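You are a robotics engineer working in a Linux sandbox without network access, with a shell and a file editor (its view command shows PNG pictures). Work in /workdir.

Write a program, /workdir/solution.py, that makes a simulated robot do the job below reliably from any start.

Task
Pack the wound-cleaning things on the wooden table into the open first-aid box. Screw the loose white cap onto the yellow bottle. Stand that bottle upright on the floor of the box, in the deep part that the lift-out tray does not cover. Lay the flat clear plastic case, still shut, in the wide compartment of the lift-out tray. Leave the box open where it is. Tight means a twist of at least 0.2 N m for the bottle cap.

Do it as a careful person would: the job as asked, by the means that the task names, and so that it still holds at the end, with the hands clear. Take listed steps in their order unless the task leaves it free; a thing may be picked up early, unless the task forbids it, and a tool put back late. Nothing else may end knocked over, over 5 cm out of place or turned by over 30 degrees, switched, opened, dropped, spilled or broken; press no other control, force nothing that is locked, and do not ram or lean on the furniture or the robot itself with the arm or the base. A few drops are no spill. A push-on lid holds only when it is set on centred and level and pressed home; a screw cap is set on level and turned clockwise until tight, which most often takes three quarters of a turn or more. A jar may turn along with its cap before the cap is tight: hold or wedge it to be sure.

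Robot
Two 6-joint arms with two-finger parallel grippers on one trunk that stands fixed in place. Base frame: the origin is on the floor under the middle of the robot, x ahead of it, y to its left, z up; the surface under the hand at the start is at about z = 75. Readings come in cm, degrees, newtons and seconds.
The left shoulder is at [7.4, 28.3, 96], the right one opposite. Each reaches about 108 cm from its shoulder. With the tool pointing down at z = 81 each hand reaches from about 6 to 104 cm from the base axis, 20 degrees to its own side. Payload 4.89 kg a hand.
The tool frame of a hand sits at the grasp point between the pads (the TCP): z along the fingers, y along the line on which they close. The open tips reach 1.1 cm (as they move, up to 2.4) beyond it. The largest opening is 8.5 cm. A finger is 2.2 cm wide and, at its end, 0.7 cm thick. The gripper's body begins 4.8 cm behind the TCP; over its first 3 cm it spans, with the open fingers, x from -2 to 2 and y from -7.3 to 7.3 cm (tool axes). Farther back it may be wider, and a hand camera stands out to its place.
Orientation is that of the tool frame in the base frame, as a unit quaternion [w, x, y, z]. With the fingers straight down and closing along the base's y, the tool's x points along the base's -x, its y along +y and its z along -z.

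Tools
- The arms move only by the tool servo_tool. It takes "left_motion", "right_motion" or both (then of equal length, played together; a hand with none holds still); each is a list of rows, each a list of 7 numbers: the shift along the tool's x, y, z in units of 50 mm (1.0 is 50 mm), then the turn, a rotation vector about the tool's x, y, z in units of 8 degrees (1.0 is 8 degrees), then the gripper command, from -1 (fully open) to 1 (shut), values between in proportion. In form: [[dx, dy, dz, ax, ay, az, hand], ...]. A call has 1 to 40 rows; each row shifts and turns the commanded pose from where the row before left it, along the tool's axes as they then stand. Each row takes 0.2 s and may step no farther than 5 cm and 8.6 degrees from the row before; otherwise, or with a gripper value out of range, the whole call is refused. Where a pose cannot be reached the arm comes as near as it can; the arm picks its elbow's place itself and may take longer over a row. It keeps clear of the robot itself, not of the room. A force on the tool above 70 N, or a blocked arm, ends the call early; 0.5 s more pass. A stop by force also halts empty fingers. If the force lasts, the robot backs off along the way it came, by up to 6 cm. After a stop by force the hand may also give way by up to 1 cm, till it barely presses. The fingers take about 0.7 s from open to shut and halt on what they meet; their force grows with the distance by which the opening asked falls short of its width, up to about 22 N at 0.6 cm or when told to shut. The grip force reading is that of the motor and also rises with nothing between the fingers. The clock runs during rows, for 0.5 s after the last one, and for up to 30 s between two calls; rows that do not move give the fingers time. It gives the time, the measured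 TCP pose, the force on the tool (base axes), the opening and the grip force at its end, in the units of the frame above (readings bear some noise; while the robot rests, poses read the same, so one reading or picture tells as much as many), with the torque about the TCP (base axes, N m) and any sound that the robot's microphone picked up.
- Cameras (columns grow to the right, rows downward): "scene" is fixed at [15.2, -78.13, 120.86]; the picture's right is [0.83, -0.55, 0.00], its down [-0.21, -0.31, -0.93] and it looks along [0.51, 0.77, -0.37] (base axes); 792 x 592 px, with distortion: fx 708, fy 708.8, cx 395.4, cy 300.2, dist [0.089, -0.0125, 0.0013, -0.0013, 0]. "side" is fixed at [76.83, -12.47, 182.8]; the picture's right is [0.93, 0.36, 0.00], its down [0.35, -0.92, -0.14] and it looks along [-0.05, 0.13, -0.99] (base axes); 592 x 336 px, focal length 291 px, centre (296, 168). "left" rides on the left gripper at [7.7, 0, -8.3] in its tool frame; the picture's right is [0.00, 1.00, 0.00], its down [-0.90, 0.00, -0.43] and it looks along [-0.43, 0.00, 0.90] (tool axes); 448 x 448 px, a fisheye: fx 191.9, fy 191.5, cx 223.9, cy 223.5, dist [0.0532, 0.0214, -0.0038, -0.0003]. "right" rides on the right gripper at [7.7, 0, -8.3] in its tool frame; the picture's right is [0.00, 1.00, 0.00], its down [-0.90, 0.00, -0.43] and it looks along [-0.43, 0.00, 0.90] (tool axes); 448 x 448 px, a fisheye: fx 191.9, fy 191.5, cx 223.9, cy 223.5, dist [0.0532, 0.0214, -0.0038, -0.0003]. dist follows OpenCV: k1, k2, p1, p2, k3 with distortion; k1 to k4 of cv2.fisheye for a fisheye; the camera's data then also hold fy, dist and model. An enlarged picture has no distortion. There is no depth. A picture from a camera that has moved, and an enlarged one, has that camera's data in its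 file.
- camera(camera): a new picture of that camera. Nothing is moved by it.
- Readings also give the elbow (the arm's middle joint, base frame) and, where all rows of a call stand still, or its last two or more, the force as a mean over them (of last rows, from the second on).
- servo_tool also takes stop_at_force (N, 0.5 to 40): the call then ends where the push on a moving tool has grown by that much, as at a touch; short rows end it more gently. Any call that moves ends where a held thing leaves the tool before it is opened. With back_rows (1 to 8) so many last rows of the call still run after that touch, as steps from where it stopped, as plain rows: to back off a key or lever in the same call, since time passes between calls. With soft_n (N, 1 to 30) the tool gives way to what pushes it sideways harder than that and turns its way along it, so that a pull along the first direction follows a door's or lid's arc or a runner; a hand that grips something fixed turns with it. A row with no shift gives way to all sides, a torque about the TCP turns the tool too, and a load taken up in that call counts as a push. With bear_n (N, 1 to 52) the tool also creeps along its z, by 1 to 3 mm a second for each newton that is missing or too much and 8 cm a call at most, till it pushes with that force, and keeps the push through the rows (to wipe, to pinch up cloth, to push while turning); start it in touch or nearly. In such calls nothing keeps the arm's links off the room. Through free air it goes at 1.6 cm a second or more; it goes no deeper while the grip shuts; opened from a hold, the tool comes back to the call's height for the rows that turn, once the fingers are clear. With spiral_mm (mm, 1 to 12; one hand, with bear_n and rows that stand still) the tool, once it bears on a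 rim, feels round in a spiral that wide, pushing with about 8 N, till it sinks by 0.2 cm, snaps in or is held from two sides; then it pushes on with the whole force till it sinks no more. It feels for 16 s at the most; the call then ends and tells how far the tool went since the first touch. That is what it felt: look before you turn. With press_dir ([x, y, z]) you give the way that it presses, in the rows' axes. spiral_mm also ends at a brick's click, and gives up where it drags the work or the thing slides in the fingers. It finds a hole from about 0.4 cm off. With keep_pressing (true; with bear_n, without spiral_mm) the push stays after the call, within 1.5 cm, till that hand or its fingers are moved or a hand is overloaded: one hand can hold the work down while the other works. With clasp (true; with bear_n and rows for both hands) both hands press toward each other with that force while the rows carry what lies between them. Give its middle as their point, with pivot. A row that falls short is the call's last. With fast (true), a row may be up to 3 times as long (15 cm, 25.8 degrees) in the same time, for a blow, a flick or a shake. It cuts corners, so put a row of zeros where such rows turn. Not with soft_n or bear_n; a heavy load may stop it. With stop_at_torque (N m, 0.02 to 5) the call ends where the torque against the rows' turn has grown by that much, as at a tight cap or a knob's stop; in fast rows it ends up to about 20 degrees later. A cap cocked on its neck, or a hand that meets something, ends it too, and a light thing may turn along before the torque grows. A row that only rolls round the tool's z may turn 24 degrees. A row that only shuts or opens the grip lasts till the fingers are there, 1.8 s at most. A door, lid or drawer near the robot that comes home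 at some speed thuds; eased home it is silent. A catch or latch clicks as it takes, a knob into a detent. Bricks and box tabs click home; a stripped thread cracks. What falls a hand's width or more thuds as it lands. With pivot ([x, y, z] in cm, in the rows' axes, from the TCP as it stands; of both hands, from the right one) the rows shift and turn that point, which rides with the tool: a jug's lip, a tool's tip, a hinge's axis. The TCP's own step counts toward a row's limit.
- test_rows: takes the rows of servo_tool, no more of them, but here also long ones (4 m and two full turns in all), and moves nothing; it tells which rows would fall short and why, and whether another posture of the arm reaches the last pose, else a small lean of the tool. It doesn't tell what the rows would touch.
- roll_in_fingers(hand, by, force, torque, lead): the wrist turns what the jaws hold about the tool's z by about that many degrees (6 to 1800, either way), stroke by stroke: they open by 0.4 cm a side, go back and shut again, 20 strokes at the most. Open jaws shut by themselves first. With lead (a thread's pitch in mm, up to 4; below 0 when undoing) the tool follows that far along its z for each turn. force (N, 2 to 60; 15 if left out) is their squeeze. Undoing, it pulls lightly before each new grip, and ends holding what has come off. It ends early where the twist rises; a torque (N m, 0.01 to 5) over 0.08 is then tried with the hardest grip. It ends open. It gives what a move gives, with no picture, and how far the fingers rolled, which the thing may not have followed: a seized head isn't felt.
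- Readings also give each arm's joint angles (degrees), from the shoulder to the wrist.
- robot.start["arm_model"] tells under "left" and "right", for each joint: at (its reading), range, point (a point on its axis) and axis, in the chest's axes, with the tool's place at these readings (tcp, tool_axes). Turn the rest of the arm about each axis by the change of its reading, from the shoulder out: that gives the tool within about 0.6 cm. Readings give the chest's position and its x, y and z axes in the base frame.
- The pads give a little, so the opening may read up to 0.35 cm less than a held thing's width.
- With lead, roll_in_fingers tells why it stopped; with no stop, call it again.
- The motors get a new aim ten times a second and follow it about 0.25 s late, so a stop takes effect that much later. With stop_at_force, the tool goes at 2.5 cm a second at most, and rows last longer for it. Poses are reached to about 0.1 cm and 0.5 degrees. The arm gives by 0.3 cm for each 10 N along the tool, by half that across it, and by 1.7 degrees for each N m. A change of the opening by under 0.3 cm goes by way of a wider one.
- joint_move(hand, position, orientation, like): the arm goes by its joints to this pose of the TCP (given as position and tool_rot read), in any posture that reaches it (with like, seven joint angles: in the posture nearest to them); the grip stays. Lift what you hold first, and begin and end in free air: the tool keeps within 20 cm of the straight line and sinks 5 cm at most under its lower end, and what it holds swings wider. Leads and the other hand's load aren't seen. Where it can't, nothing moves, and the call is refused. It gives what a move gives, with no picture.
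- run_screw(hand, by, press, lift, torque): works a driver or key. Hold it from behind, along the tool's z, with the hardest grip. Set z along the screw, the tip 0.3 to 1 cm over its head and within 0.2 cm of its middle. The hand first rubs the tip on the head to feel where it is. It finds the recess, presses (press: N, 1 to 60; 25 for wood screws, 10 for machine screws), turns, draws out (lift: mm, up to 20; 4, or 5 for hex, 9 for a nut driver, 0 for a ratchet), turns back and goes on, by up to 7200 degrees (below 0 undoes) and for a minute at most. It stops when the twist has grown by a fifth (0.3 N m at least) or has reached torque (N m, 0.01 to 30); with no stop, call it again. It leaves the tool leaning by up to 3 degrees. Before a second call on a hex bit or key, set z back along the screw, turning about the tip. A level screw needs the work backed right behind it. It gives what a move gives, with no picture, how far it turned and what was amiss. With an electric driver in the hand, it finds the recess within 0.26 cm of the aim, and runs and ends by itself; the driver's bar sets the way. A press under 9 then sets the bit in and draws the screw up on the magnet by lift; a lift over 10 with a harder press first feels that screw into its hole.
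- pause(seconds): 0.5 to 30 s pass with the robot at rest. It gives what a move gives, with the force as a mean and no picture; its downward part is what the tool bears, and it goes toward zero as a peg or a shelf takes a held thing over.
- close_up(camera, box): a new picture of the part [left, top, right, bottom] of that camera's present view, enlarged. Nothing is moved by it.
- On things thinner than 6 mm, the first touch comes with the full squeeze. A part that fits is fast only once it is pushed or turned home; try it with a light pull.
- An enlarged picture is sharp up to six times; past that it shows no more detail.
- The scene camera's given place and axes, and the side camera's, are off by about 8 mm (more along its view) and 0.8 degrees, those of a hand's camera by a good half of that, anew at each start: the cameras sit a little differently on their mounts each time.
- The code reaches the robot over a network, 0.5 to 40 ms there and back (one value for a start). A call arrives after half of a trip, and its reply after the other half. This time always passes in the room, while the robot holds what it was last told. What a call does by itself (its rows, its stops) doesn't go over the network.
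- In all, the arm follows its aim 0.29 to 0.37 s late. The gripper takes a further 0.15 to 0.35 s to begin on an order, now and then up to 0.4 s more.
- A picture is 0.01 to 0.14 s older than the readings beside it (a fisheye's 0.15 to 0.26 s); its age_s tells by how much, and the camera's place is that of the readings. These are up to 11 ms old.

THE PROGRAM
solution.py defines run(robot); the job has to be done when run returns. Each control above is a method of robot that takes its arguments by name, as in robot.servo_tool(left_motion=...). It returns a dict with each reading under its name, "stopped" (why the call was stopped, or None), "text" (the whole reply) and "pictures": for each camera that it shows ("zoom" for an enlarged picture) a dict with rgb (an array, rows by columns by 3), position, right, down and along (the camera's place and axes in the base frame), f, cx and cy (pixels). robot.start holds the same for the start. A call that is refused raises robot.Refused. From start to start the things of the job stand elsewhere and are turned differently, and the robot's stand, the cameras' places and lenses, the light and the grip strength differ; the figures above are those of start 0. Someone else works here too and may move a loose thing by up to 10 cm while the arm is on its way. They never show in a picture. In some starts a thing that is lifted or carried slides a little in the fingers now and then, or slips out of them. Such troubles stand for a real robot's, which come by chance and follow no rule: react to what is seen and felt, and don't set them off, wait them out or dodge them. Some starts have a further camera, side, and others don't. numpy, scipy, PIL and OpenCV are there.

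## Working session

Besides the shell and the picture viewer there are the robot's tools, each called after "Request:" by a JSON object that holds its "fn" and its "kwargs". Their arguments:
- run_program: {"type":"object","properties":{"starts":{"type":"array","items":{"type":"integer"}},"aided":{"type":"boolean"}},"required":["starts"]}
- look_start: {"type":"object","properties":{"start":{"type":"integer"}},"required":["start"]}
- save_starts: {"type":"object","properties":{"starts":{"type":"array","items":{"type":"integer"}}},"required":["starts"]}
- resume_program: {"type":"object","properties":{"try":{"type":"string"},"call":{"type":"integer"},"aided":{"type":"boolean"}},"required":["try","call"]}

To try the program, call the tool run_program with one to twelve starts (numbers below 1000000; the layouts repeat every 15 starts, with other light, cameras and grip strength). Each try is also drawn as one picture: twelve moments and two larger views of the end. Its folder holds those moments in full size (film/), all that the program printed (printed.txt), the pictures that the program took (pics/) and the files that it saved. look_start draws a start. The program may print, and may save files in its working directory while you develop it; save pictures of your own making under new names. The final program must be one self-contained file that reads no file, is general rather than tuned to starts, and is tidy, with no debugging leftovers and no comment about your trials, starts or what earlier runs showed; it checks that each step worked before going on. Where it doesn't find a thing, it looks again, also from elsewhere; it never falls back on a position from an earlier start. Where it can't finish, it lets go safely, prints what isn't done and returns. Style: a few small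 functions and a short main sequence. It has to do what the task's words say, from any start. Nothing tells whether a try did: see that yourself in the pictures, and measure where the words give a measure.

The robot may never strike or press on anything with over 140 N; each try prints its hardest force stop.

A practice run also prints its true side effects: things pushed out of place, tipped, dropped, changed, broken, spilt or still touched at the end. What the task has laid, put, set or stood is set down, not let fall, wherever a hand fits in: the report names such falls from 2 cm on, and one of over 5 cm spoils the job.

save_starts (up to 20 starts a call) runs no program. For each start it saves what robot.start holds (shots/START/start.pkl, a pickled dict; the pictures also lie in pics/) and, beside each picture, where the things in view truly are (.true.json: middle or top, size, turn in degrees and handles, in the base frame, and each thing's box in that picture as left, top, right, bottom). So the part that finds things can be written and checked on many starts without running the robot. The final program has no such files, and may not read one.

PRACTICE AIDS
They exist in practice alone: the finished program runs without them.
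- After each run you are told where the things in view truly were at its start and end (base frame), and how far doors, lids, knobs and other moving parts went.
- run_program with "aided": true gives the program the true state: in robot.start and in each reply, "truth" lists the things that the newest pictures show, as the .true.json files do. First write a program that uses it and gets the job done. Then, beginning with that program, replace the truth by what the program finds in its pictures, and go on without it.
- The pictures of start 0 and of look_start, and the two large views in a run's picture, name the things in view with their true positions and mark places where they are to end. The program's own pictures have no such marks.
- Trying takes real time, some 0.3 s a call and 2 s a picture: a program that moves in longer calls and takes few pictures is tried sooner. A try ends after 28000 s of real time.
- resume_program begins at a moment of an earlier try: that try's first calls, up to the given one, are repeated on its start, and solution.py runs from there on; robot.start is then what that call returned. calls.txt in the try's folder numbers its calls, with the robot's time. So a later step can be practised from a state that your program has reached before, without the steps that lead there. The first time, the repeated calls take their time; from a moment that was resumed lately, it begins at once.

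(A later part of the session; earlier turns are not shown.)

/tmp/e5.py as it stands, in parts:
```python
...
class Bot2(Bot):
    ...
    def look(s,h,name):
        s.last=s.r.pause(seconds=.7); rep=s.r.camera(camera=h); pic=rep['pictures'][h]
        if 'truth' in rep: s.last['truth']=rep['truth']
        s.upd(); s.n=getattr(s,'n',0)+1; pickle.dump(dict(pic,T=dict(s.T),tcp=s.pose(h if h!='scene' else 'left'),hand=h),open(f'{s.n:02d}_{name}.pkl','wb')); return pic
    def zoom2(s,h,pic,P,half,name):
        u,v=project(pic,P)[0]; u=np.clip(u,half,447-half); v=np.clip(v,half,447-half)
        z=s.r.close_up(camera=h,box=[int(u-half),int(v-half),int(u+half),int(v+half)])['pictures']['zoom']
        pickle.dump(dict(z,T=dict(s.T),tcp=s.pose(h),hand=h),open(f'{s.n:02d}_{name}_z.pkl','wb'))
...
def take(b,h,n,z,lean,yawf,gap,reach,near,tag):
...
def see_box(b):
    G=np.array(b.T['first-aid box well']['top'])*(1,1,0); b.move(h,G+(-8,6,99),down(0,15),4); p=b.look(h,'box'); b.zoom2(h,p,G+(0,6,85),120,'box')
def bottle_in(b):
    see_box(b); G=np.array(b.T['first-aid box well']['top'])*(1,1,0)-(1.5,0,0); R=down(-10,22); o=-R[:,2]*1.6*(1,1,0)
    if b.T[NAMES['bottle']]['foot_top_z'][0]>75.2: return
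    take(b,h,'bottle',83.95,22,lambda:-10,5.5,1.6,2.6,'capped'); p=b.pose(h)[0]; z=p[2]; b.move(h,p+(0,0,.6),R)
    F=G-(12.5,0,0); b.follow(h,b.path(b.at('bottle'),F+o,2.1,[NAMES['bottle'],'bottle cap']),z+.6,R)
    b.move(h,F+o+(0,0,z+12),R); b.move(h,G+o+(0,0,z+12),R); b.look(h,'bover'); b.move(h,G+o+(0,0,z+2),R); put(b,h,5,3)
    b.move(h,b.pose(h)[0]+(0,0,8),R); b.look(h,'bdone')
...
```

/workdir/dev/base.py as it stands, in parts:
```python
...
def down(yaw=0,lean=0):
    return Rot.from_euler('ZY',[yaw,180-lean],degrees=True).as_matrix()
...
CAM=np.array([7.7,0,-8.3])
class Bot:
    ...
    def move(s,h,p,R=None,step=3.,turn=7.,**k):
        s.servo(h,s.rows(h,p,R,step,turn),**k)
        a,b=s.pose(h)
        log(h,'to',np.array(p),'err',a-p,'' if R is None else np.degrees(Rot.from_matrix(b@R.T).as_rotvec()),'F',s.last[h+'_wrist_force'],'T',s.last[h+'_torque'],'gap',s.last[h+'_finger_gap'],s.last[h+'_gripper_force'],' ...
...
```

View /tmp/a.png

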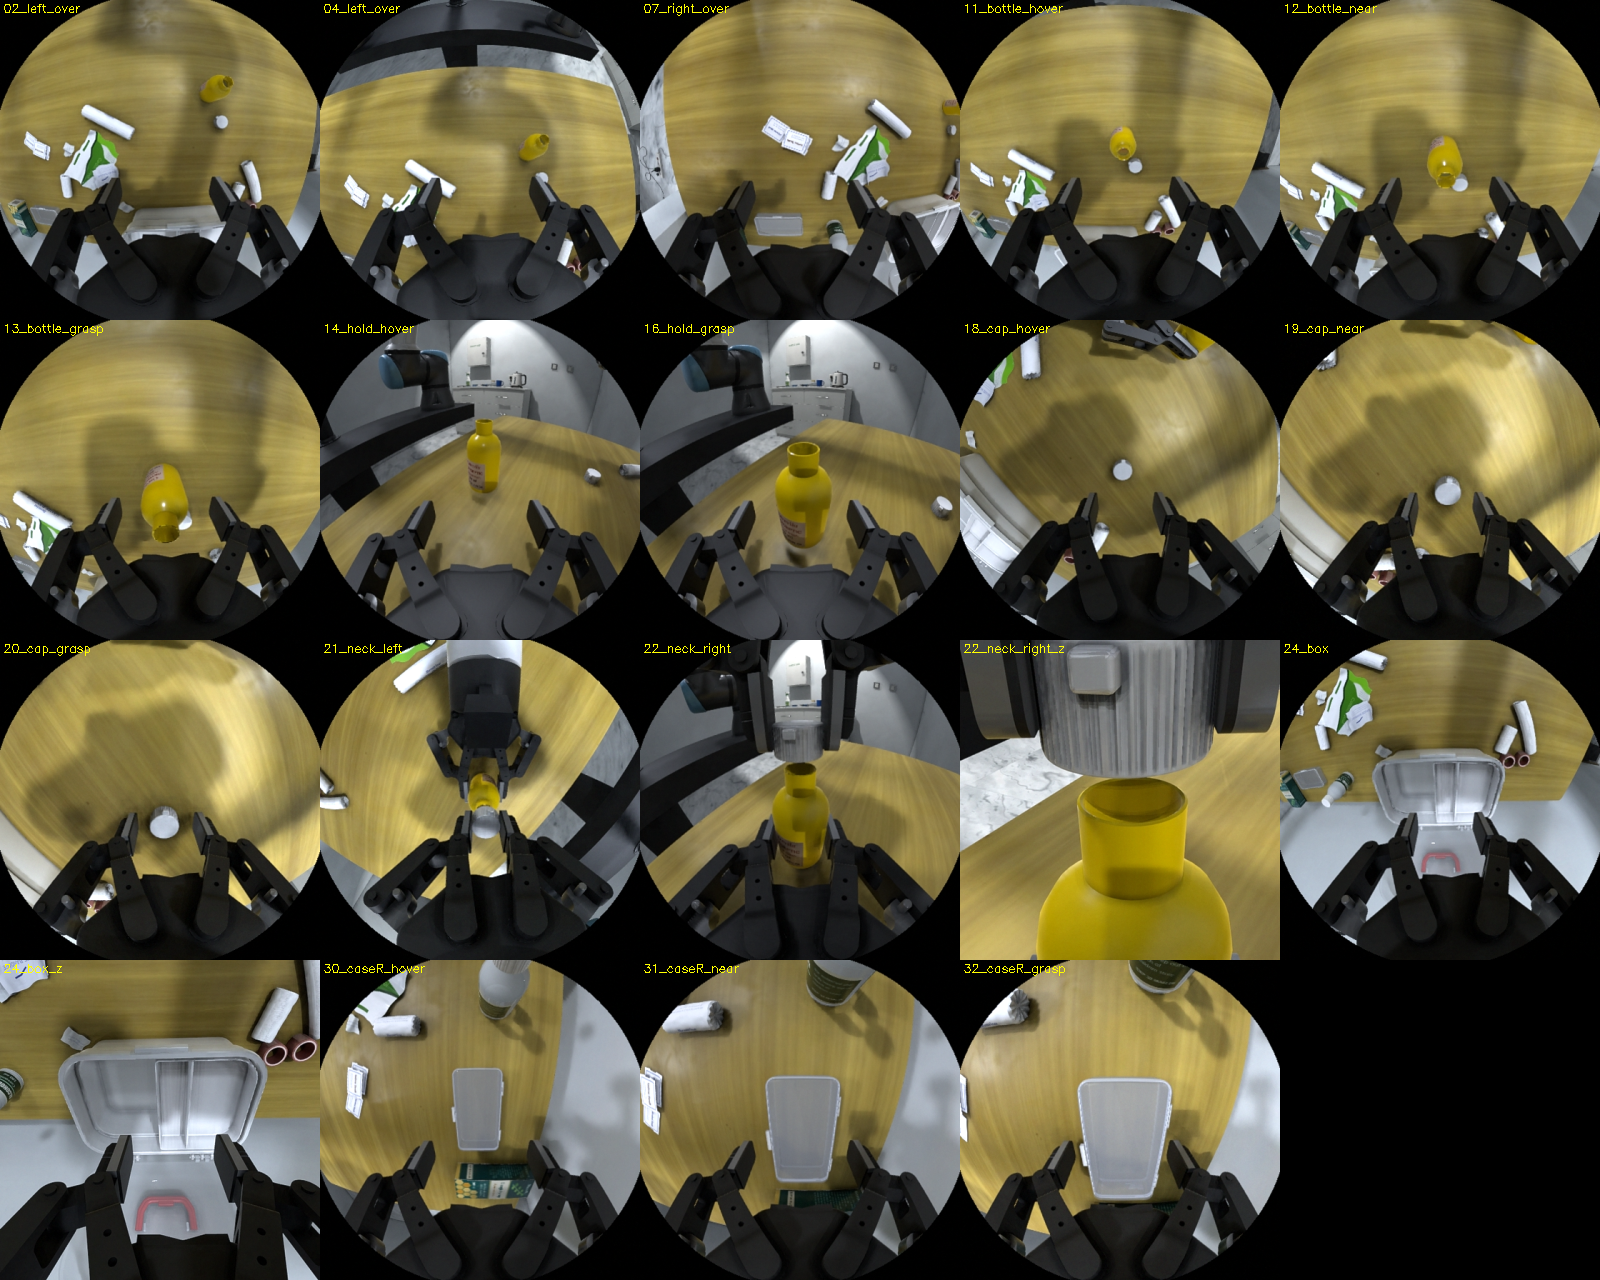

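```bash
cd /workdir; python3 - <<'E'
s=open('/tmp/e5.py').read()
s=s.replace("b.move(h,G+(-8,6,99),down(0,15),4); p=b.look(h,'box'); b.zoom2(h,p,G+(0,6,85),120,'box')","R=down(0,30); b.move(h,G+(-11,8,102)-R@CAM,R,4); p=b.look(h,'box'); b.zoom2(h,p,G+(0,6,85),130,'box')")
s=s.replace("tip=b.at","tip=b.at").replace("take(b,h,'bottle',83.95","take(b,h,'bottle',83.75")
open('/tmp/e5.py','w').write(s)
E
cp /tmp/e5.py dev/e5.py; cat dev/base.py /tmp/e5.py > solution.py
```

```text
(no output)
```

Request:
{"fn": "run_program", "kwargs": {"starts": [4,5,7,8,9,10,11,12,13,14], "aided": true}}

```text
start 4: the program ran to its end; ended at 291 s after 199 calls; force stops 0; side effects: none; picture: runs/012_start4/film.png
truly, at the start (base frame, cm): antiseptic bottle middle [50.7, 28.8, 79.7], turned 147.0 degrees; first-aid box well top [85.6, 8.3, 75.3], turned -89.0 degrees; clear plastic case middle [76.3, -28.7, 76.1], turned 154.0 degrees; wide tray well top [85.3, 21.4, 81.8], turned -89.0 degrees; long wrapped bandage middle [56.6, -1.6, 76.2]; bottle cap middle [57.0, 22.9, 75.9], turned -90.0 degrees; long gauze roll middle [71.9, 34.0, 76.3]; paper scrap middle [62.8, -13.3, 75.4]; torn foil wrapper middle [66.2, -6.9, 75.3]; short gauze roll middle [75.2, 29.2, 76.4]; torn paper sleeve middle [69.1, -3.6, 75.4]; iodine swab sachet middle [62.0, -23.1, 75.8]; alcohol swab sachet middle [62.5, -22.5, 75.2]; plaster tape roll middle [79.7, 35.0, 76.2], turned 132.0 degrees; plaster tape roll middle [80.4, 30.8, 76.2], turned 132.0 degrees
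truly, at the end (base frame, cm): antiseptic bottle middle [84.1, 8.6, 80.0], turned 177.0 degrees; first-aid box well top [85.6, 8.3, 75.3], turned -89.0 degrees; clear plastic case middle [85.3, 21.3, 82.9], turned -179.0 degrees; wide tray well top [85.3, 21.3, 81.7], turned -89.0 degrees; first-aid box lid middle [98.9, 14.2, 94.2], turned to 96.8 degrees (shut 0.0, open 90.0); red latch middle [98.4, 14.1, 105.7], turned to 70.1 degrees (shut 0.0, open 70.0); clear case lid middle [85.3, 21.2, 84.5], turned to -0.0 degrees (shut 0.0, open 95.0); bottle cap middle [84.2, 8.6, 84.2], turned -26.0 degrees; lift-out tray middle [85.4, 19.3, 83.1], turned -89.0 degrees; red carry handle middle [100.2, 14.1, 91.1], turned to 0.5 degrees (shut 0.0, open 90.0); first-aid box middle [85.7, 13.9, 80.2], turned -89.0 degrees; plaster tape roll middle [80.4, 30.8, 76.2], turned 132.0 degrees; short gauze roll middle [75.2, 29.2, 76.4]; paper scrap middle [78.7, 0.4, 75.3]; plaster tape roll middle [79.7, 35.0, 76.2], turned 132.0 degrees; alcohol swab sachet middle [59.6, -27.3, 75.2]
truly, parts that move: clear case lid turns from 0 (shut) to 95 (open) degrees: -0 at the start, -0 to -0 on the way, -0 at the end; red latch turns from 0 (shut) to 70 (open) degrees: 70.1 at the start, 70.1 to 70.1 on the way, 70.1 at the end; first-aid box lid turns from 0 (shut) to 90 (open) degrees: 96.8 at the start, 96.8 to 96.8 on the way, 96.8 at the end; red carry handle turns from 0 (shut) to 90 (open) degrees: 0.4 at the start, 0.4 to 0.5 on the way, 0.5 at the end; carton flap turns from 0 (shut) to 88 (open) degrees: -0 at the start, -0 to -0 on the way, -0 at the end
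twist 0.35 37.1 [83.0, 84.8]

start 5: the program ran to its end; ended at 310 s after 200 calls; force stops 0; side effects: none; picture: runs/012_start5/film.png
truly, at the start (base frame, cm): antiseptic bottle middle [68.5, 5.4, 79.7], turned -172.0 degrees; first-aid box well top [90.6, 8.3, 75.3], turned -89.0 degrees; clear plastic case middle [81.5, -28.3, 76.1], turned 29.0 degrees; wide tray well top [90.3, 21.4, 81.8], turned -89.0 degrees; iodine swab sachet middle [67.0, -23.1, 75.8]; alcohol swab sachet middle [64.6, -27.3, 75.2]; alcohol swab sachet middle [67.5, -22.5, 75.2]; bottle cap middle [62.0, 22.9, 75.9], turned -90.0 degrees; paper scrap middle [67.8, -13.3, 75.4]; clear case lid middle [81.5, -28.3, 77.8], turned to -0.0 degrees (shut 0.0, open 95.0); short wrapped bandage middle [77.1, -15.5, 76.3]; bottle cap middle [90.4, -12.9, 85.7], turned -140.0 degrees; long gauze roll middle [76.9, 34.0, 76.3]; torn foil wrapper middle [71.2, -6.9, 75.3]; short gauze roll middle [80.2, 29.2, 76.4]; long wrapped bandage middle [61.6, -1.6, 76.2]
truly, at the end (base frame, cm): antiseptic bottle middle [89.0, 8.3, 80.0], turned -140.0 degrees; first-aid box well top [90.6, 8.3, 75.3], turned -89.0 degrees; clear plastic case middle [90.4, 21.4, 82.9], turned 1.0 degrees; wide tray well top [90.3, 21.3, 81.7], turned -89.0 degrees; first-aid box lid middle [103.9, 14.2, 94.2], turned to 96.9 degrees (shut 0.0, open 90.0); red latch middle [103.4, 14.1, 105.7], turned to 70.1 degrees (shut 0.0, open 70.0); clear case lid middle [90.4, 21.4, 84.5], turned to -0.0 degrees (shut 0.0, open 95.0); lift-out tray middle [90.4, 19.3, 83.1], turned -89.0 degrees; bottle cap middle [89.0, 8.3, 84.2], turned -22.0 degrees; red carry handle middle [105.2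, 14.1, 91.1], turned to 0.5 degrees (shut 0.0, open 90.0); first-aid box middle [90.7, 13.9, 80.2], turned -89.0 degrees; plaster tape roll middle [85.4, 30.8, 76.2], turned 132.0 degrees; short gauze roll middle [80.2, 29.2, 76.4]; paper scrap middle [83.7, 0.4, 75.3]; plaster tape roll middle [84.7, 35.0, 76.2], turned 132.0 degrees; long gauze roll middle [76.9, 34.0, 76.3]
truly, parts that move: clear case lid turns from 0 (shut) to 95 (open) degrees: -0 at the start, -0 to -0 on the way, -0 at the end; red latch turns from 0 (shut) to 70 (open) degrees: 70.1 at the start, 70.1 to 70.1 on the way, 70.1 at the end; first-aid box lid turns from 0 (shut) to 90 (open) degrees: 96.8 at the start, 96.8 to 96.9 on the way, 96.9 at the end; red carry handle turns from 0 (shut) to 90 (open) degrees: 0.4 at the start, 0.4 to 0.5 on the way, 0.5 at the end
twist 0.37 43.7 [83.0, 84.9]

start 7: the program ran to its end; ended at 288 s after 197 calls; force stops 0; side effects: none; picture: runs/012_start7/film.png
truly, at the start (base frame, cm): antiseptic bottle middle [52.8, 11.5, 79.7], turned -113.0 degrees; first-aid box well top [85.6, 8.3, 75.3], turned -89.0 degrees; clear plastic case middle [57.6, -41.6, 76.1], turned 57.0 degrees; wide tray well top [85.3, 21.4, 81.8], turned -89.0 degrees; bottle cap middle [57.0, 22.9, 75.9], turned -90.0 degrees; long gauze roll middle [71.9, 34.0, 76.3]; short gauze roll middle [75.2, 29.2, 76.4]; plaster tape roll middle [79.7, 35.0, 76.2], turned 132.0 degrees; plaster tape roll middle [80.4, 30.8, 76.2], turned 132.0 degrees; paper scrap middle [62.8, -13.3, 75.4]; iodine swab sachet middle [62.0, -23.1, 75.8]; long wrapped bandage middle [56.6, -1.6, 76.2]; alcohol swab sachet middle [62.5, -22.5, 75.2]; lift-out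 tray middle [85.4, 19.4, 83.1], turned -89.0 degrees; alcohol swab sachet middle [59.6, -27.3, 75.2]; torn foil wrapper middle [66.2, -6.9, 75.3]
truly, at the end (base frame, cm): antiseptic bottle middle [84.2, 8.3, 80.0], turned -83.0 degrees; first-aid box well top [85.6, 8.3, 75.3], turned -89.0 degrees; clear plastic case middle [85.3, 21.4, 82.9], turned 1.0 degrees; wide tray well top [85.3, 21.3, 81.7], turned -89.0 degrees; first-aid box lid middle [98.9, 14.2, 94.2], turned to 96.8 degrees (shut 0.0, open 90.0); red latch middle [98.4, 14.1, 105.7], turned to 70.1 degrees (shut 0.0, open 70.0); clear case lid middle [85.3, 21.4, 84.5], turned to -0.0 degrees (shut 0.0, open 95.0); lift-out tray middle [85.4, 19.3, 83.1], turned -89.0 degrees; bottle cap middle [84.3, 8.2, 84.2], turned -26.0 degrees; red carry handle middle [100.2, 14.2, 91.1], turned to 0.5 degrees (shut 0.0, open 90.0); first-aid box middle [85.7, 13.9, 80.2], turned -89.0 degrees; plaster tape roll middle [80.4, 30.8, 76.2], turned 132.0 degrees; short gauze roll middle [75.2, 29.2, 76.4]; paper scrap middle [78.7, 0.4, 75.3]; plaster tape roll middle [79.7, 35.0, 76.2], turned 132.0 degrees; alcohol swab sachet middle [59.6, -27.3, 75.2]
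truly, parts that move: clear case lid turns from 0 (shut) to 95 (open) degrees: -0 at the start, -0 to -0 on the way, -0 at the end; red latch turns from 0 (shut) to 70 (open) degrees: 70.1 at the start, 70.1 to 70.1 on the way, 70.1 at the end; first-aid box lid turns from 0 (shut) to 90 (open) degrees: 96.8 at the start, 96.8 to 96.8 on the way, 96.8 at the end; red carry handle turns from 0 (shut) to 90 (open) degrees: 0.4 at the start, 0.4 to 0.5 on the way, 0.5 at the end; carton flap turns from 0 (shut) to 88 (open) degrees: -0 at the start, -0 to -0 on the way, -0 at the end
twist 0.37 44.9 [83.0, 84.8]

start 8: the program ran to its end; ended at 296 s after 196 calls; force stops 0; side effects: none; picture: runs/012_start8/film.png
truly, at the start (base frame, cm): antiseptic bottle middle [54.5, 19.3, 79.7], turned 174.0 degrees; first-aid box well top [90.6, 8.3, 75.3], turned -89.0 degrees; clear plastic case middle [64.2, -35.2, 76.1], turned 139.0 degrees; wide tray well top [90.3, 21.4, 81.8], turned -89.0 degrees; long wrapped bandage middle [61.6, -1.6, 76.2]; paper scrap middle [67.8, -13.3, 75.4]; iodine swab sachet middle [67.0, -23.1, 75.8]; alcohol swab sachet middle [67.5, -22.5, 75.2]; torn foil wrapper middle [71.2, -6.9, 75.3]; alcohol swab sachet middle [64.6, -27.3, 75.2]; torn paper sleeve middle [74.1, -3.6, 75.4]; short wrapped bandage middle [77.1, -15.5, 76.3]; clear case lid middle [64.2, -35.2, 77.8], turned to -0.0 degrees (shut 0.0, open 95.0); bottle cap middle [62.0, 22.9, 75.9], turned -90.0 degrees; long gauze roll middle [76.9, 34.0, 76.3]; bottle cap middle [90.4, -12.9, 85.7], turned -140.0 degrees
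truly, at the end (base frame, cm): antiseptic bottle middle [89.2, 8.4, 80.0], turned -156.0 degrees; first-aid box well top [90.6, 8.3, 75.3], turned -89.0 degrees; clear plastic case middle [90.4, 21.1, 82.9], turned -178.0 degrees; wide tray well top [90.3, 21.3, 81.7], turned -89.0 degrees; first-aid box lid middle [103.9, 14.2, 94.2], turned to 96.8 degrees (shut 0.0, open 90.0); red latch middle [103.4, 14.1, 105.7], turned to 70.1 degrees (shut 0.0, open 70.0); clear case lid middle [90.4, 21.1, 84.5], turned to -0.0 degrees (shut 0.0, open 95.0); bottle cap middle [89.3, 8.4, 84.2], turned -27.0 degrees; lift-out tray middle [90.4, 19.3, 83.1], turned -89.0 degrees; red carry handle middle [105.2, 14.1, 91.1], turned to 0.5 degrees (shut 0.0, open 90.0); first-aid box middle [90.7, 13.9, 80.2], turned -89.0 degrees; plaster tape roll middle [85.4, 30.8, 76.2], turned 132.0 degrees; short gauze roll middle [80.2, 29.2, 76.4]; paper scrap middle [83.7, 0.4, 75.3]; plaster tape roll middle [84.7, 35.0, 76.2], turned 132.0 degrees; long gauze roll middle [76.9, 34.0, 76.3]
truly, parts that move: clear case lid turns from 0 (shut) to 95 (open) degrees: -0 at the start, -0 to -0 on the way, -0 at the end; red latch turns from 0 (shut) to 70 (open) degrees: 70.1 at the start, 70.1 to 70.1 on the way, 70.1 at the end; first-aid box lid turns from 0 (shut) to 90 (open) degrees: 96.8 at the start, 96.8 to 96.8 on the way, 96.8 at the end; red carry handle turns from 0 (shut) to 90 (open) degrees: 0.4 at the start, 0.4 to 0.5 on the way, 0.5 at the end
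twist 0.36 23.8 [83.0, 84.9]

start 9: the program ran to its end; ended at 306 s after 198 calls; force stops 0; side effects: clear plastic case was let fall 3 cm into its place; picture: runs/012_start9/film.png
truly, at the start (base frame, cm): antiseptic bottle middle [61.0, 36.6, 79.7], turned 146.0 degrees; first-aid box well top [85.6, 13.3, 75.3], turned -89.0 degrees; clear plastic case middle [74.6, -22.3, 76.1], turned 111.0 degrees; wide tray well top [85.3, 26.4, 81.8], turned -89.0 degrees; paper scrap middle [62.8, -8.3, 75.4]; bottle cap middle [57.0, 27.9, 75.9], turned -90.0 degrees; long wrapped bandage middle [56.6, 3.4, 76.2]; iodine swab sachet middle [62.0, -18.1, 75.8]; alcohol swab sachet middle [62.5, -17.5, 75.2]; torn foil wrapper middle [66.2, -1.9, 75.3]; alcohol swab sachet middle [59.6, -22.3, 75.2]; short wrapped bandage middle [72.1, -10.5, 76.3]; bottle cap middle [85.4, -7.9, 85.7], turned -140.0 degrees; torn paper sleeve middle [69.1, 1.4, 75.4]; clear case lid middle [74.5, -22.3, 77.8], turned to -0.0 degrees (shut 0.0, open 95.0); long gauze roll middle [71.8, 39.0, 76.3]
truly, at the end (base frame, cm): antiseptic bottle middle [83.8, 13.5, 80.0], turned 172.0 degrees; first-aid box well top [85.6, 13.3, 75.3], turned -89.0 degrees; clear plastic case middle [85.4, 26.4, 82.9], turned -177.0 degrees; wide tray well top [85.4, 26.3, 81.7], turned -89.0 degrees; first-aid box lid middle [98.9, 19.2, 94.2], turned to 96.8 degrees (shut 0.0, open 90.0); red latch middle [98.3, 19.2, 105.7], turned to 70.1 degrees (shut 0.0, open 70.0); clear case lid middle [85.4, 26.3, 84.5], turned to -0.0 degrees (shut 0.0, open 95.0); bottle cap middle [83.9, 13.4, 84.2], turned -25.0 degrees; lift-out tray middle [85.4, 24.3, 83.1], turned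 -89.0 degrees; red carry handle middle [100.2, 19.2, 91.1], turned to 0.5 degrees (shut 0.0, open 90.0); first-aid box middle [85.7, 18.9, 80.2], turned -89.0 degrees; plaster tape roll middle [80.4, 35.8, 76.2], turned 132.0 degrees; short gauze roll middle [75.2, 34.3, 76.4]; paper scrap middle [78.7, 5.4, 75.3]; plaster tape roll middle [79.7, 40.0, 76.2], turned 132.0 degrees; bottle cap middle [85.4, -7.9, 85.7], turned -140.0 degrees
truly, parts that move: clear case lid turns from 0 (shut) to 95 (open) degrees: -0 at the start, -0 to -0 on the way, -0 at the end; red latch turns from 0 (shut) to 70 (open) degrees: 70.1 at the start, 70.1 to 70.1 on the way, 70.1 at the end; first-aid box lid turns from 0 (shut) to 90 (open) degrees: 96.8 at the start, 96.8 to 96.8 on the way, 96.8 at the end; red carry handle turns from 0 (shut) to 90 (open) degrees: 0.4 at the start, 0.4 to 0.5 on the way, 0.5 at the end
twist 0.42 31.9 [83.0, 84.9]

start 10: the program ran to its end; ended at 288 s after 197 calls; force stops 0; side effects: none; picture: runs/012_start10/film.png
truly, at the start (base frame, cm): antiseptic bottle middle [70.7, 16.5, 79.7], turned -127.0 degrees; first-aid box well top [90.6, 8.3, 75.3], turned -89.0 degrees; clear plastic case middle [55.3, -25.1, 76.1], turned 107.0 degrees; wide tray well top [90.3, 21.4, 81.8], turned -89.0 degrees; clear case lid middle [55.2, -25.1, 77.8], turned to -0.0 degrees (shut 0.0, open 95.0); long wrapped bandage middle [61.6, -1.6, 76.2]; paper scrap middle [67.8, -13.3, 75.4]; bottle cap middle [62.0, 22.9, 75.9], turned -90.0 degrees; iodine swab sachet middle [67.0, -23.1, 75.8]; alcohol swab sachet middle [67.5, -22.5, 75.2]; alcohol swab sachet middle [64.6, -27.3, 75.2]; long gauze roll middle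 [76.9, 34.0, 76.3]; torn foil wrapper middle [71.2, -6.9, 75.3]; short wrapped bandage middle [77.1, -15.5, 76.3]; short gauze roll middle [80.2, 29.2, 76.4]; torn paper sleeve middle [74.1, -3.6, 75.4]
truly, at the end (base frame, cm): antiseptic bottle middle [89.1, 8.4, 80.0], turned -97.0 degrees; first-aid box well top [90.6, 8.3, 75.3], turned -89.0 degrees; clear plastic case middle [90.2, 21.2, 82.9], turned -178.0 degrees; wide tray well top [90.3, 21.3, 81.7], turned -89.0 degrees; first-aid box lid middle [103.9, 14.2, 94.2], turned to 96.8 degrees (shut 0.0, open 90.0); red latch middle [103.4, 14.1, 105.7], turned to 70.1 degrees (shut 0.0, open 70.0); clear case lid middle [90.2, 21.1, 84.5], turned to -0.0 degrees (shut 0.0, open 95.0); lift-out tray middle [90.4, 19.3, 83.1], turned -89.0 degrees; bottle cap middle [89.1, 8.4, 84.2], turned -26.0 degrees; red carry handle middle [105.2, 14.1, 91.1], turned to 0.5 degrees (shut 0.0, open 90.0); first-aid box middle [90.7, 13.9, 80.2], turned -89.0 degrees; plaster tape roll middle [85.4, 30.8, 76.2], turned 132.0 degrees; short gauze roll middle [80.2, 29.2, 76.4]; paper scrap middle [83.7, 0.4, 75.3]; plaster tape roll middle [84.7, 35.0, 76.2], turned 132.0 degrees; long gauze roll middle [76.9, 34.0, 76.3]
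truly, parts that move: clear case lid turns from 0 (shut) to 95 (open) degrees: -0 at the start, -0 to -0 on the way, -0 at the end; red latch turns from 0 (shut) to 70 (open) degrees: 70.1 at the start, 70.1 to 70.1 on the way, 70.1 at the end; first-aid box lid turns from 0 (shut) to 90 (open) degrees: 96.8 at the start, 96.8 to 96.8 on the way, 96.8 at the end; red carry handle turns from 0 (shut) to 90 (open) degrees: 0.4 at the start, 0.4 to 0.5 on the way, 0.5 at the end
twist 0.4 39.5 [83.0, 84.8]

start 11: the program ran to its end; ended at 293 s after 207 calls; force stops 0; side effects: none; picture: runs/012_start11/film.png
truly, at the start (base frame, cm): antiseptic bottle middle [72.4, 7.4, 79.7], turned 54.0 degrees; first-aid box well top [90.6, 8.3, 75.3], turned -89.0 degrees; clear plastic case middle [70.7, -49.2, 76.1], turned -174.0 degrees; wide tray well top [90.3, 21.4, 81.8], turned -89.0 degrees; bottle cap middle [62.0, 22.9, 75.9], turned -90.0 degrees; iodine swab sachet middle [67.0, -23.1, 75.8]; alcohol swab sachet middle [64.6, -27.3, 75.2]; alcohol swab sachet middle [67.5, -22.5, 75.2]; long wrapped bandage middle [61.6, -1.6, 76.2]; long gauze roll middle [76.9, 34.0, 76.3]; paper scrap middle [67.8, -13.3, 75.4]; bottle cap middle [90.4, -12.9, 85.7], turned -140.0 degrees; short wrapped bandage middle [77.1, -15.5, 76.3]; short gauze roll middle [80.2, 29.2, 76.4]; clear case lid middle [70.7, -49.3, 77.8], turned to -0.0 degrees (shut 0.0, open 95.0); torn foil wrapper middle [71.2, -6.9, 75.3]
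truly, at the end (base frame, cm): antiseptic bottle middle [89.1, 8.6, 80.0], turned 83.0 degrees; first-aid box well top [90.6, 8.3, 75.3], turned -89.0 degrees; clear plastic case middle [90.6, 21.4, 82.9], turned -179.0 degrees; wide tray well top [90.3, 21.3, 81.7], turned -89.0 degrees; first-aid box lid middle [103.9, 14.2, 94.2], turned to 96.8 degrees (shut 0.0, open 90.0); red latch middle [103.4, 14.1, 105.7], turned to 70.1 degrees (shut 0.0, open 70.0); clear case lid middle [90.6, 21.3, 84.5], turned to -0.0 degrees (shut 0.0, open 95.0); bottle cap middle [89.2, 8.6, 84.2], turned -36.0 degrees; red carry handle middle [105.2, 14.1, 91.1], turned to 0.5 degrees (shut 0.0, open 90.0); lift-out tray middle [90.4, 19.3, 83.1], turned -89.0 degrees; first-aid box middle [90.7, 13.9, 80.2], turned -89.0 degrees; plaster tape roll middle [85.4, 30.8, 76.2], turned 132.0 degrees; short gauze roll middle [80.2, 29.2, 76.4]; paper scrap middle [83.7, 0.4, 75.3]; plaster tape roll middle [84.7, 35.0, 76.2], turned 132.0 degrees; bottle cap middle [90.4, -12.9, 85.7], turned -140.0 degrees
truly, parts that move: clear case lid turns from 0 (shut) to 95 (open) degrees: -0 at the start, -0 to -0 on the way, -0 at the end; red latch turns from 0 (shut) to 70 (open) degrees: 70.1 at the start, 70.1 to 70.1 on the way, 70.1 at the end; first-aid box lid turns from 0 (shut) to 90 (open) degrees: 96.8 at the start, 96.8 to 96.8 on the way, 96.8 at the end; red carry handle turns from 0 (shut) to 90 (open) degrees: 0.4 at the start, 0.4 to 0.5 on the way, 0.5 at the end; carton flap turns from 0 (shut) to 88 (open) degrees: -0 at the start, -0 to -0 on the way, -0 at the end
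twist 0.38 24.2 [83.0, 84.8]

start 12: the program ran to its end; ended at 308 s after 200 calls; force stops 0; side effects: aid tray was pushed out of place; aid tray is still touched; swab case lid is still touched; picture: runs/012_start12/film.png
truly, at the start (base frame, cm): antiseptic bottle middle [63.2, 2.4, 79.7], turned 1.0 degrees; first-aid box well top [95.6, 3.3, 75.3], turned -89.0 degrees; clear plastic case middle [69.0, -46.3, 76.1], turned -163.0 degrees; wide tray well top [95.3, 16.4, 81.8], turned -89.0 degrees; alcohol swab sachet middle [69.6, -32.3, 75.2]; iodine swab sachet middle [72.0, -28.1, 75.8]; alcohol swab sachet middle [72.5, -27.5, 75.2]; clear case lid middle [69.0, -46.4, 77.8], turned to -0.0 degrees (shut 0.0, open 95.0); paper scrap middle [72.8, -18.3, 75.4]; long gauze roll middle [81.9, 29.0, 76.3]; bottle cap middle [67.0, 17.9, 75.9], turned -90.0 degrees; short gauze roll middle [85.2, 24.2, 76.4]; short wrapped bandage middle [82.1, -20.5, 76.3]; long wrapped bandage middle [66.6, -6.6, 76.2]; torn foil wrapper middle [76.2, -11.9, 75.3]; plaster tape roll middle [89.7, 30.0, 76.2], turned 132.0 degrees
truly, at the end (base frame, cm): antiseptic bottle middle [94.3, 3.4, 80.0], turned 31.0 degrees; first-aid box well top [95.6, 3.3, 75.3], turned -89.0 degrees; clear plastic case middle [96.7, 11.0, 96.3], turned -179.0 degrees; wide tray well top [97.4, 11.0, 94.3], turned -90.0 degrees; clear case lid middle [96.0, 11.0, 97.8], turned to 0.0 degrees (shut 0.0, open 95.0); lift-out tray middle [97.0, 9.0, 95.6], turned -90.0 degrees; first-aid box lid middle [108.9, 9.2, 94.2], turned to 96.9 degrees (shut 0.0, open 90.0); red latch middle [108.4, 9.1, 105.7], turned to 70.1 degrees (shut 0.0, open 70.0);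 bottle cap middle [94.4, 3.4, 84.2], turned -27.0 degrees; red carry handle middle [110.2, 9.2, 91.1], turned to 0.5 degrees (shut 0.0, open 90.0); first-aid box middle [95.7, 8.9, 80.2], turned -89.0 degrees; plaster tape roll middle [90.4, 25.8, 76.2], turned 132.0 degrees; short gauze roll middle [85.2, 24.2, 76.4]; paper scrap middle [88.6, -4.6, 75.3]; plaster tape roll middle [89.7, 30.0, 76.2], turned 132.0 degrees; long gauze roll middle [81.9, 29.0, 76.3]
truly, parts that move: clear case lid turns from 0 (shut) to 95 (open) degrees: -0 at the start, -0 to -0 on the way, 0 at the end; first-aid box lid turns from 0 (shut) to 90 (open) degrees: 96.8 at the start, 96.8 to 96.9 on the way, 96.9 at the end; red latch turns from 0 (shut) to 70 (open) degrees: 70.1 at the start, 70.1 to 70.1 on the way, 70.1 at the end; red carry handle turns from 0 (shut) to 90 (open) degrees: 0.4 at the start, 0.4 to 0.5 on the way, 0.5 at the end; carton flap turns from 0 (shut) to 88 (open) degrees: -0 at the start, -0 to -0 on the way, -0 at the end
twist 0.35 27.8 [83.0, 84.9]

start 13: the program ran to its end; ended at 336 s after 221 calls; force stops 0; side effects: none; picture: runs/012_start13/film.png
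truly, at the start (base frame, cm): antiseptic bottle middle [72.2, -1.7, 79.7], turned -111.0 degrees; first-aid box well top [90.6, 3.3, 75.3], turned -89.0 degrees; clear plastic case middle [73.4, -42.5, 76.1], turned -157.0 degrees; wide tray well top [90.3, 16.4, 81.8], turned -89.0 degrees; bottle cap middle [62.0, 17.9, 75.9], turned -90.0 degrees; iodine swab sachet middle [67.0, -28.1, 75.8]; alcohol swab sachet middle [67.5, -27.5, 75.2]; paper scrap middle [67.8, -18.3, 75.4]; alcohol swab sachet middle [64.6, -32.3, 75.2]; long gauze roll middle [76.9, 29.0, 76.3]; short wrapped bandage middle [77.1, -20.5, 76.3]; bottle cap middle [90.4, -17.9, 85.7], turned -140.0 degrees; short gauze roll middle [80.2, 24.2, 76.4]; torn foil wrapper middle [71.2, -11.9, 75.3]; long wrapped bandage middle [61.6, -6.6, 76.2]; clear case lid middle [73.4, -42.6, 77.8], turned to -0.0 degrees (shut 0.0, open 95.0)
truly, at the end (base frame, cm): antiseptic bottle middle [89.0, 3.2, 80.0], turned -84.0 degrees; first-aid box well top [90.6, 3.3, 75.3], turned -89.0 degrees; clear plastic case middle [90.6, 16.0, 82.9], turned -178.0 degrees; wide tray well top [90.3, 16.3, 81.7], turned -89.0 degrees; first-aid box lid middle [103.9, 9.2, 94.2], turned to 96.8 degrees (shut 0.0, open 90.0); red latch middle [103.3, 9.1, 105.7], turned to 70.1 degrees (shut 0.0, open 70.0); clear case lid middle [90.6, 16.0, 84.5], turned to -0.0 degrees (shut 0.0, open 95.0); lift-out tray middle [90.4, 14.3, 83.1], turned -89.0 degrees; bottle cap middle [89.1, 3.2, 84.2], turned -29.0 degrees; red carry handle middle [105.2, 9.1, 91.1], turned to 0.5 degrees (shut 0.0, open 90.0); first-aid box middle [90.7, 8.9, 80.2], turned -89.0 degrees; plaster tape roll middle [85.4, 25.8, 76.2],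 turned 132.0 degrees; short gauze roll middle [80.2, 24.2, 76.4]; paper scrap middle [83.6, -4.6, 75.3]; plaster tape roll middle [84.7, 30.0, 76.2], turned 132.0 degrees; alcohol swab sachet middle [64.6, -32.3, 75.2]
truly, parts that move: clear case lid turns from 0 (shut) to 95 (open) degrees: -0 at the start, -0 to -0 on the way, -0 at the end; red latch turns from 0 (shut) to 70 (open) degrees: 70.1 at the start, 70.1 to 70.1 on the way, 70.1 at the end; first-aid box lid turns from 0 (shut) to 90 (open) degrees: 96.8 at the start, 96.8 to 96.8 on the way, 96.8 at the end; red carry handle turns from 0 (shut) to 90 (open) degrees: 0.4 at the start, 0.4 to 0.5 on the way, 0.5 at the end; carton flap turns from 0 (shut) to 88 (open) degrees: -0 at the start, -0 to -0 on the way, -0 at the end
twist 0.38 37.6 [83.0, 84.9]
slip case_in 290.8 [59.81 16.55 81.52] -> [50.7, 12.9, 76.1] 0

start 14: the program ran to its end; ended at 291 s after 200 calls; force stops 0; side effects: none; picture: runs/012_start14/film.png
truly, at the start (base frame, cm): antiseptic bottle middle [60.0, 28.7, 79.7], turned -178.0 degrees; first-aid box well top [95.6, 3.3, 75.3], turned -89.0 degrees; clear plastic case middle [79.5, -46.1, 76.1], turned 76.0 degrees; wide tray well top [95.3, 16.4, 81.8], turned -89.0 degrees; long wrapped bandage middle [66.6, -6.6, 76.2]; bottle cap middle [67.0, 17.9, 75.9], turned -90.0 degrees; paper scrap middle [72.8, -18.3, 75.4]; iodine swab sachet middle [72.0, -28.1, 75.8]; alcohol swab sachet middle [72.5, -27.5, 75.2]; torn foil wrapper middle [76.2, -11.9, 75.3]; alcohol swab sachet middle [69.6, -32.3, 75.2]; long gauze roll middle [81.9, 29.0, 76.3]; torn paper sleeve middle [79.1, -8.6, 75.4]; short wrapped bandage middle [82.1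, -20.5, 76.3]; short gauze roll middle [85.2, 24.2, 76.4]; bottle cap middle [95.4, -17.9, 85.7], turned -140.0 degrees
truly, at the end (base frame, cm): antiseptic bottle middle [92.1, 3.6, 80.4], turned -137.0 degrees; first-aid box well top [95.5, 3.3, 75.3], turned -89.0 degrees; clear plastic case middle [95.0, 16.1, 82.9], turned 5.0 degrees; wide tray well top [95.3, 16.3, 81.7], turned -89.0 degrees; first-aid box lid middle [108.9, 9.1, 94.1], turned to 97.4 degrees (shut 0.0, open 90.0); clear case lid middle [95.0, 16.1, 84.5], turned to -0.0 degrees (shut 0.0, open 95.0); red latch middle [108.5, 9.1, 105.6], turned to 70.1 degrees (shut 0.0, open 70.0); bottle cap middle [93.7, 3.4, 84.2], turned -17.0 degrees; lift-out tray middle [95.3, 14.3, 83.1], turned -89.0 degrees; red carry handle middle [110.1, 9.1, 91.1], turned to 0.5 degrees (shut 0.0, open 90.0); first-aid box middle [95.6, 8.9, 80.2], turned -89.0 degrees; plaster tape roll middle [90.4, 25.8, 76.2], turned 132.0 degrees; short gauze roll middle [85.2, 24.2, 76.4]; paper scrap middle [88.6, -4.6, 75.3]; plaster tape roll middle [89.7, 30.0, 76.2], turned 132.0 degrees; long gauze roll middle [81.9, 29.0, 76.3]
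truly, parts that move: clear case lid turns from 0 (shut) to 95 (open) degrees: -0 at the start, -0 to -0 on the way, -0 at the end; first-aid box lid turns from 0 (shut) to 90 (open) degrees: 96.8 at the start, 96.8 to 97.4 on the way, 97.4 at the end; red latch turns from 0 (shut) to 70 (open) degrees: 70.1 at the start, 70.1 to 70.1 on the way, 70.1 at the end; red carry handle turns from 0 (shut) to 90 (open) degrees: 0.4 at the start, 0.4 to 0.5 on the way, 0.5 at the end; carton flap turns from 0 (shut) to 88 (open) degrees: -0 at the start, -0 to -0 on the way, -0 at the end
twist 0.37 37.8 [83.0, 84.8]
```

```bash
cd /workdir; cat > dev/events.py <<'E'
import sys,re,numpy as np
for f in sys.argv[1:]:
    last=None
    for l in open(f):
        m=re.match(r'\s+held (\w+) \[(.*?)\] yaw (\S+) tilt (\S+) z \[(.*?),.*t (\S+) gap',l)
        if m:
            v=np.array(m[2].split(),float)
            if last and last[0]==m[1] and np.linalg.norm(v-last[1])>.3: print(f.split('/')[1],'slid',m[1],(v-last[1]).round(1),'tilt',m[4],'z',last[2],m[5],'t',m[6])
            last=m[1],v,m[5]
        elif ' gap ' in l[:10] or l.startswith('right gap') or 'SLIP' in l: last=None
        if 'MOVED' in l and ('76.1]' in l or '79.7]' in l or '75.9]' in l): print(f.split('/')[1],l.strip()[:120])
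E
python3 dev/events.py runs/01[12]_start*/log.txt
```

```text
011_start2 slid bottle [0.5 0.  0.5] tilt 5 z 75.6 74.9 t 213.2
011_start2 MOVED clear plastic case [57.7, -15.5, 76.1] [50.4, -16.2, 76.1] -83.0 -84.0 0 t 242.8
011_start2 slid case [ 0.  -0.  -0.6] tilt 0 z 78.1 78.7 t 261.8
011_start2 slid case [ 3.3 -0.   2.6] tilt 0 z 78.2 75.0 t 299.5
011_start3 slid bottle [-0.4 -0.1  0.2] tilt 0 z 75.4 75.0 t 69.9
011_start3 slid case [-0.3 -2.   3.2] tilt 0 z 78.1 75.0 t 234.4
011_start3 MOVED clear plastic case [45.0, 0.9, 76.1] [39.1, 3.2, 76.1] 171.0 172.0 0 t 249.7
012_start11 MOVED clear plastic case [70.7, -49.2, 76.1] [77.2, -55.4, 76.1] -174.0 -173.0 0 t 219.7
012_start12 slid case [ 0.   0.  -0.3] tilt 0 z 78.3 78.6 t 252.3
012_start13 slid case [-0.1  0.  -0.4] tilt 1 z 77.7 78.1 t 258.5
012_start13 slid case [ 9.9 -3.4  1.2] tilt 0 z 78.3 75.0 t 290.8
012_start14 slid bottle [0.4 0.4 0.3] tilt 10 z 75.5 74.9 t 195.8
012_start14 slid bottle [ 1.5 -0.5 -0.6] tilt 22 z 74.9 74.5 t 198.7
012_start14 slid case [-0.  -0.  -0.4] tilt 0 z 78.4 78.5 t 237.4
012_start14 slid case [0.3 0.  0.4] tilt 2 z 77.7 77.4 t 275.5
```

```bash
cd /workdir; for s in 9 12 14; do echo == $s; tail -21 runs/012_start$s/log.txt | grep -v "case lid\|lift-out" | cut -c1-150 | head -12; done; grep "held bottle" runs/012_start14/log.txt | tail -9 | cut -c1-110; grep -h "left \[" runs/012_start*/log.txt | grep "sank\|spiral\|first touch" | cut -c1-60,150-420 | head -4
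```

```text
== 9
      held case [-0.08 -0.17  1.19] yaw -179.0 tilt 12 z [86.9, 91.7] t 292.9 gap 6.58
left to [84.94 26.29 90.2 ] err [0.03 0.07 0.25] [-0.01  0.05  0.15] F [-0.1, -0.2, -1.0] T [0.0, -0.04, 0.01] gap 6.58 31.8 t 292.9
      held case [-0.1  -0.17  1.2 ] yaw -179.0 tilt 12 z [86.9, 91.7] t 294.1 gap 6.58
      held case [-0.06 -0.18  1.25] yaw -179.0 tilt 12 z [83.3, 88.0] t 297.9 gap 6.58
left to [84.94 26.29 86.8 ] err [-0.06 -0.12  0.01] [-0.01  0.07  0.15] F [-0.2, -0.1, -0.7] T [-0.01, -0.03, -0.01] gap 6.58 31.8 t 297.9
 left [84.88 26.17 86.81] yaw 1.2 j6 3.1 F [-0.2, -0.1, -0.7] T [-0.01, -0.03, -0.01] gap 6.58 31.8 t 297.9 []
      held case [-0.06 -0.17  1.25] yaw -179.0 tilt 12 z [83.3, 88.0] t 299.1 gap 6.58
      truth clear plastic case [85.2, 26.0, 85.6] -179.0 12 [83.3, 88.0] {}
   MOVED clear plastic case [85.2, 26.0, 85.6] [85.4, 26.4, 82.9] -179.0 -177.0 0 t 300.2
left gap 7.3 -> 7.36 0.0 F [-0.4, 0.2, -0.4] T [0.01, 0.01, 0.01]
 left [84.86 26.16 86.82] yaw 1.2 j6 3.1 F [-0.4, 0.2, -0.4] T [0.01, 0.01, 0.01] gap 7.36 0.0 t 300.2 []
      truth clear plastic case [85.4, 26.4, 82.9] -177.0 0 [81.7, 84.0] {}
== 12
      held case [ 0.23 -0.13  2.07] yaw -179.0 tilt 2 z [83.1, 85.9] t 295.8 gap 6.59
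STOP stopped in row 15 (left hand): the force on the tool changed by as much as was asked; the 
left to [94.94 16.29 86.8 ] err [ 0.05  0.03 -0.23] [ 0.13 -0.06 -0.06] F [-1.2, -0.6, 0.6] T [-0.01, -0.02, 0.0] gap 6.59 28.2 t 295.8
 left [94.99 16.32 86.57] yaw 0.9 j6 9.0 F [-1.2, -0.6, 0.6] T [-0.01, -0.02, 0.0] gap 6.59 28.2 t 295.8 ["stopped in row 15 (left hand): the force on
      held case [ 0.23 -0.12  2.07] yaw -179.0 tilt 2 z [83.1, 85.9] t 297.0 gap 6.59
      truth clear plastic case [95.2, 16.2, 84.5] -179.0 2 [83.1, 85.9] {}
   MOVED clear plastic case [95.2, 16.2, 84.5] [95.3, 16.1, 84.0] -179.0 -179.0 9 t 302.7
left gap 7.3 -> 7.1 0.1 F [-0.4, -0.7, 0.3] T [-0.04, 0.03, 0.01]
 left [95.   16.31 86.52] yaw 0.9 j6 9.0 F [-0.4, -0.7, 0.3] T [-0.04, 0.03, 0.01] gap 7.1 0.1 t 302.7 []
      truth clear plastic case [95.3, 16.1, 84.0] -179.0 9 [81.9, 86.0] {}
   MOVED clear plastic case [95.3, 16.1, 84.0] [95.0, 16.0, 92.3] -179.0 -179.0 9 t 304.4
left to [94.94 16.29 94.7 ] err [-0.2  -0.06  0.14] [ 0.13 -0.06 -0.06] F [0.1, 0.3, -1.2] T [0.02, -0.02, -0.04] gap 7.1 0.0 t 304.4
== 14
left to [94.94 16.29 90.2 ] err [ 0.14 -0.06  0.06] [-0.08 -0.06 -0.2 ] F [0.2, 0.3, -0.8] T [-0.03, -0.01, -0.04] gap 6.6 37.2 t 279.4
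      held case [0.41 0.17 3.05] yaw 0.0 tilt 1 z [86.0, 88.4] t 280.6 gap 6.6
      held case [0.55 0.12 3.09] yaw 0.0 tilt 2 z [84.3, 87.2] t 282.6 gap 6.6
STOP stopped in row 7 (left hand): the force on the tool changed by as much as was asked; the c
left to [94.94 16.29 86.8 ] err [-0.05  0.09  2.04] [-0.08 -0.06 -0.2 ] F [-0.6, -0.4, 0.0] T [0.01, -0.01, -0.01] gap 6.6 36.7 t 282.6
 left [94.89 16.38 88.84] yaw 0.8 j6 8.8 F [-0.6, -0.4, 0.0] T [0.01, -0.01, -0.01] gap 6.6 36.7 t 282.6 ["stopped in row 7 (left hand): the force on 
      held case [0.55 0.12 3.11] yaw 0.0 tilt 2 z [84.3, 87.2] t 283.9 gap 6.6
      truth clear plastic case [95.0, 16.5, 85.7] 0.0 2 [84.3, 87.2] {}
   MOVED clear plastic case [95.0, 16.5, 85.7] [95.0, 16.1, 82.9] 0.0 5.0 0 t 285.3
left gap 7.3 -> 7.36 0.0 F [-0.4, 0.6, 0.0] T [0.0, 0.01, -0.02]
 left [94.89 16.38 88.86] yaw 0.8 j6 8.8 F [-0.4, 0.6, 0.0] T [0.0, 0.01, -0.02] gap 7.36 0.0 t 285.3 []
      truth clear plastic case [95.0, 16.1, 82.9] 5.0 0 [81.7, 84.0] {}
      held bottle [ 1.59 -0.06  5.31] yaw -149.0 tilt 1 z [75.5, 85.2] t 194.0 gap 2.94
      held bottle [1.97 0.33 5.61] yaw -141.0 tilt 10 z [74.9, 85.1] t 195.8 gap 2.78
      held bottle [2.02 0.38 5.62] yaw -141.0 tilt 10 z [74.9, 85.1] t 197.7 gap 2.78
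      held bottle [ 3.5  -0.12  5.02] yaw -137.0 tilt 22 z [74.5, 85.6] t 198.7 gap 2.75
      held bottle [ 3.53 -0.13  5.07] yaw -137.0 tilt 22 z [85.7, 96.8] t 200.5 gap 2.75
      held bottle [ 3.53 -0.05  5.08] yaw -137.0 tilt 22 z [85.8, 96.9] t 202.6 gap 2.75
      held bottle [ 3.51 -0.15  5.1 ] yaw -137.0 tilt 22 z [85.8, 96.9] t 203.8 gap 2.75
      held bottle [ 3.5  -0.1   5.08] yaw -137.0 tilt 22 z [75.7, 86.8] t 205.7 gap 2.75
      held bottle [ 3.58 -0.07  5.  ] yaw -137.0 tilt 22 z [74.8, 85.9] t 207.4 gap 2.75
 left [45.15 12.17 86.17] yaw 120.3 j6 141.5 F [0.3, -0.7, 0h: [-0.22, 0.04, -1.18]', 'stopped in row 2 (left hand): it sank and bears again, or is held from two sides; the commanded pose is now the measured one']
 left [45.02 12.04 86.31] yaw 119.9 j6 141.7 F [1.5, -0.1, 0ch: [0.15, 0.0, -1.18]', 'stopped in row 2 (left hand): it sank and bears again, or is held from two sides; the commanded pose is now the measured one']
 left [45.06 12.24 86.09] yaw 119.6 j6 140.9 F [-0.3, -0.6, uch: [-0.06, -0.03, -1.18]', 'stopped in row 2 (left hand): it sank and bears again, or is held from two sides; the commanded pose is now the measured one']
 left [44.93 12.15 86.16] yaw 118.6 j6 139.8 F [-2.0, -8.4, ch: [-0.02, 0.28, 0.03]']
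```

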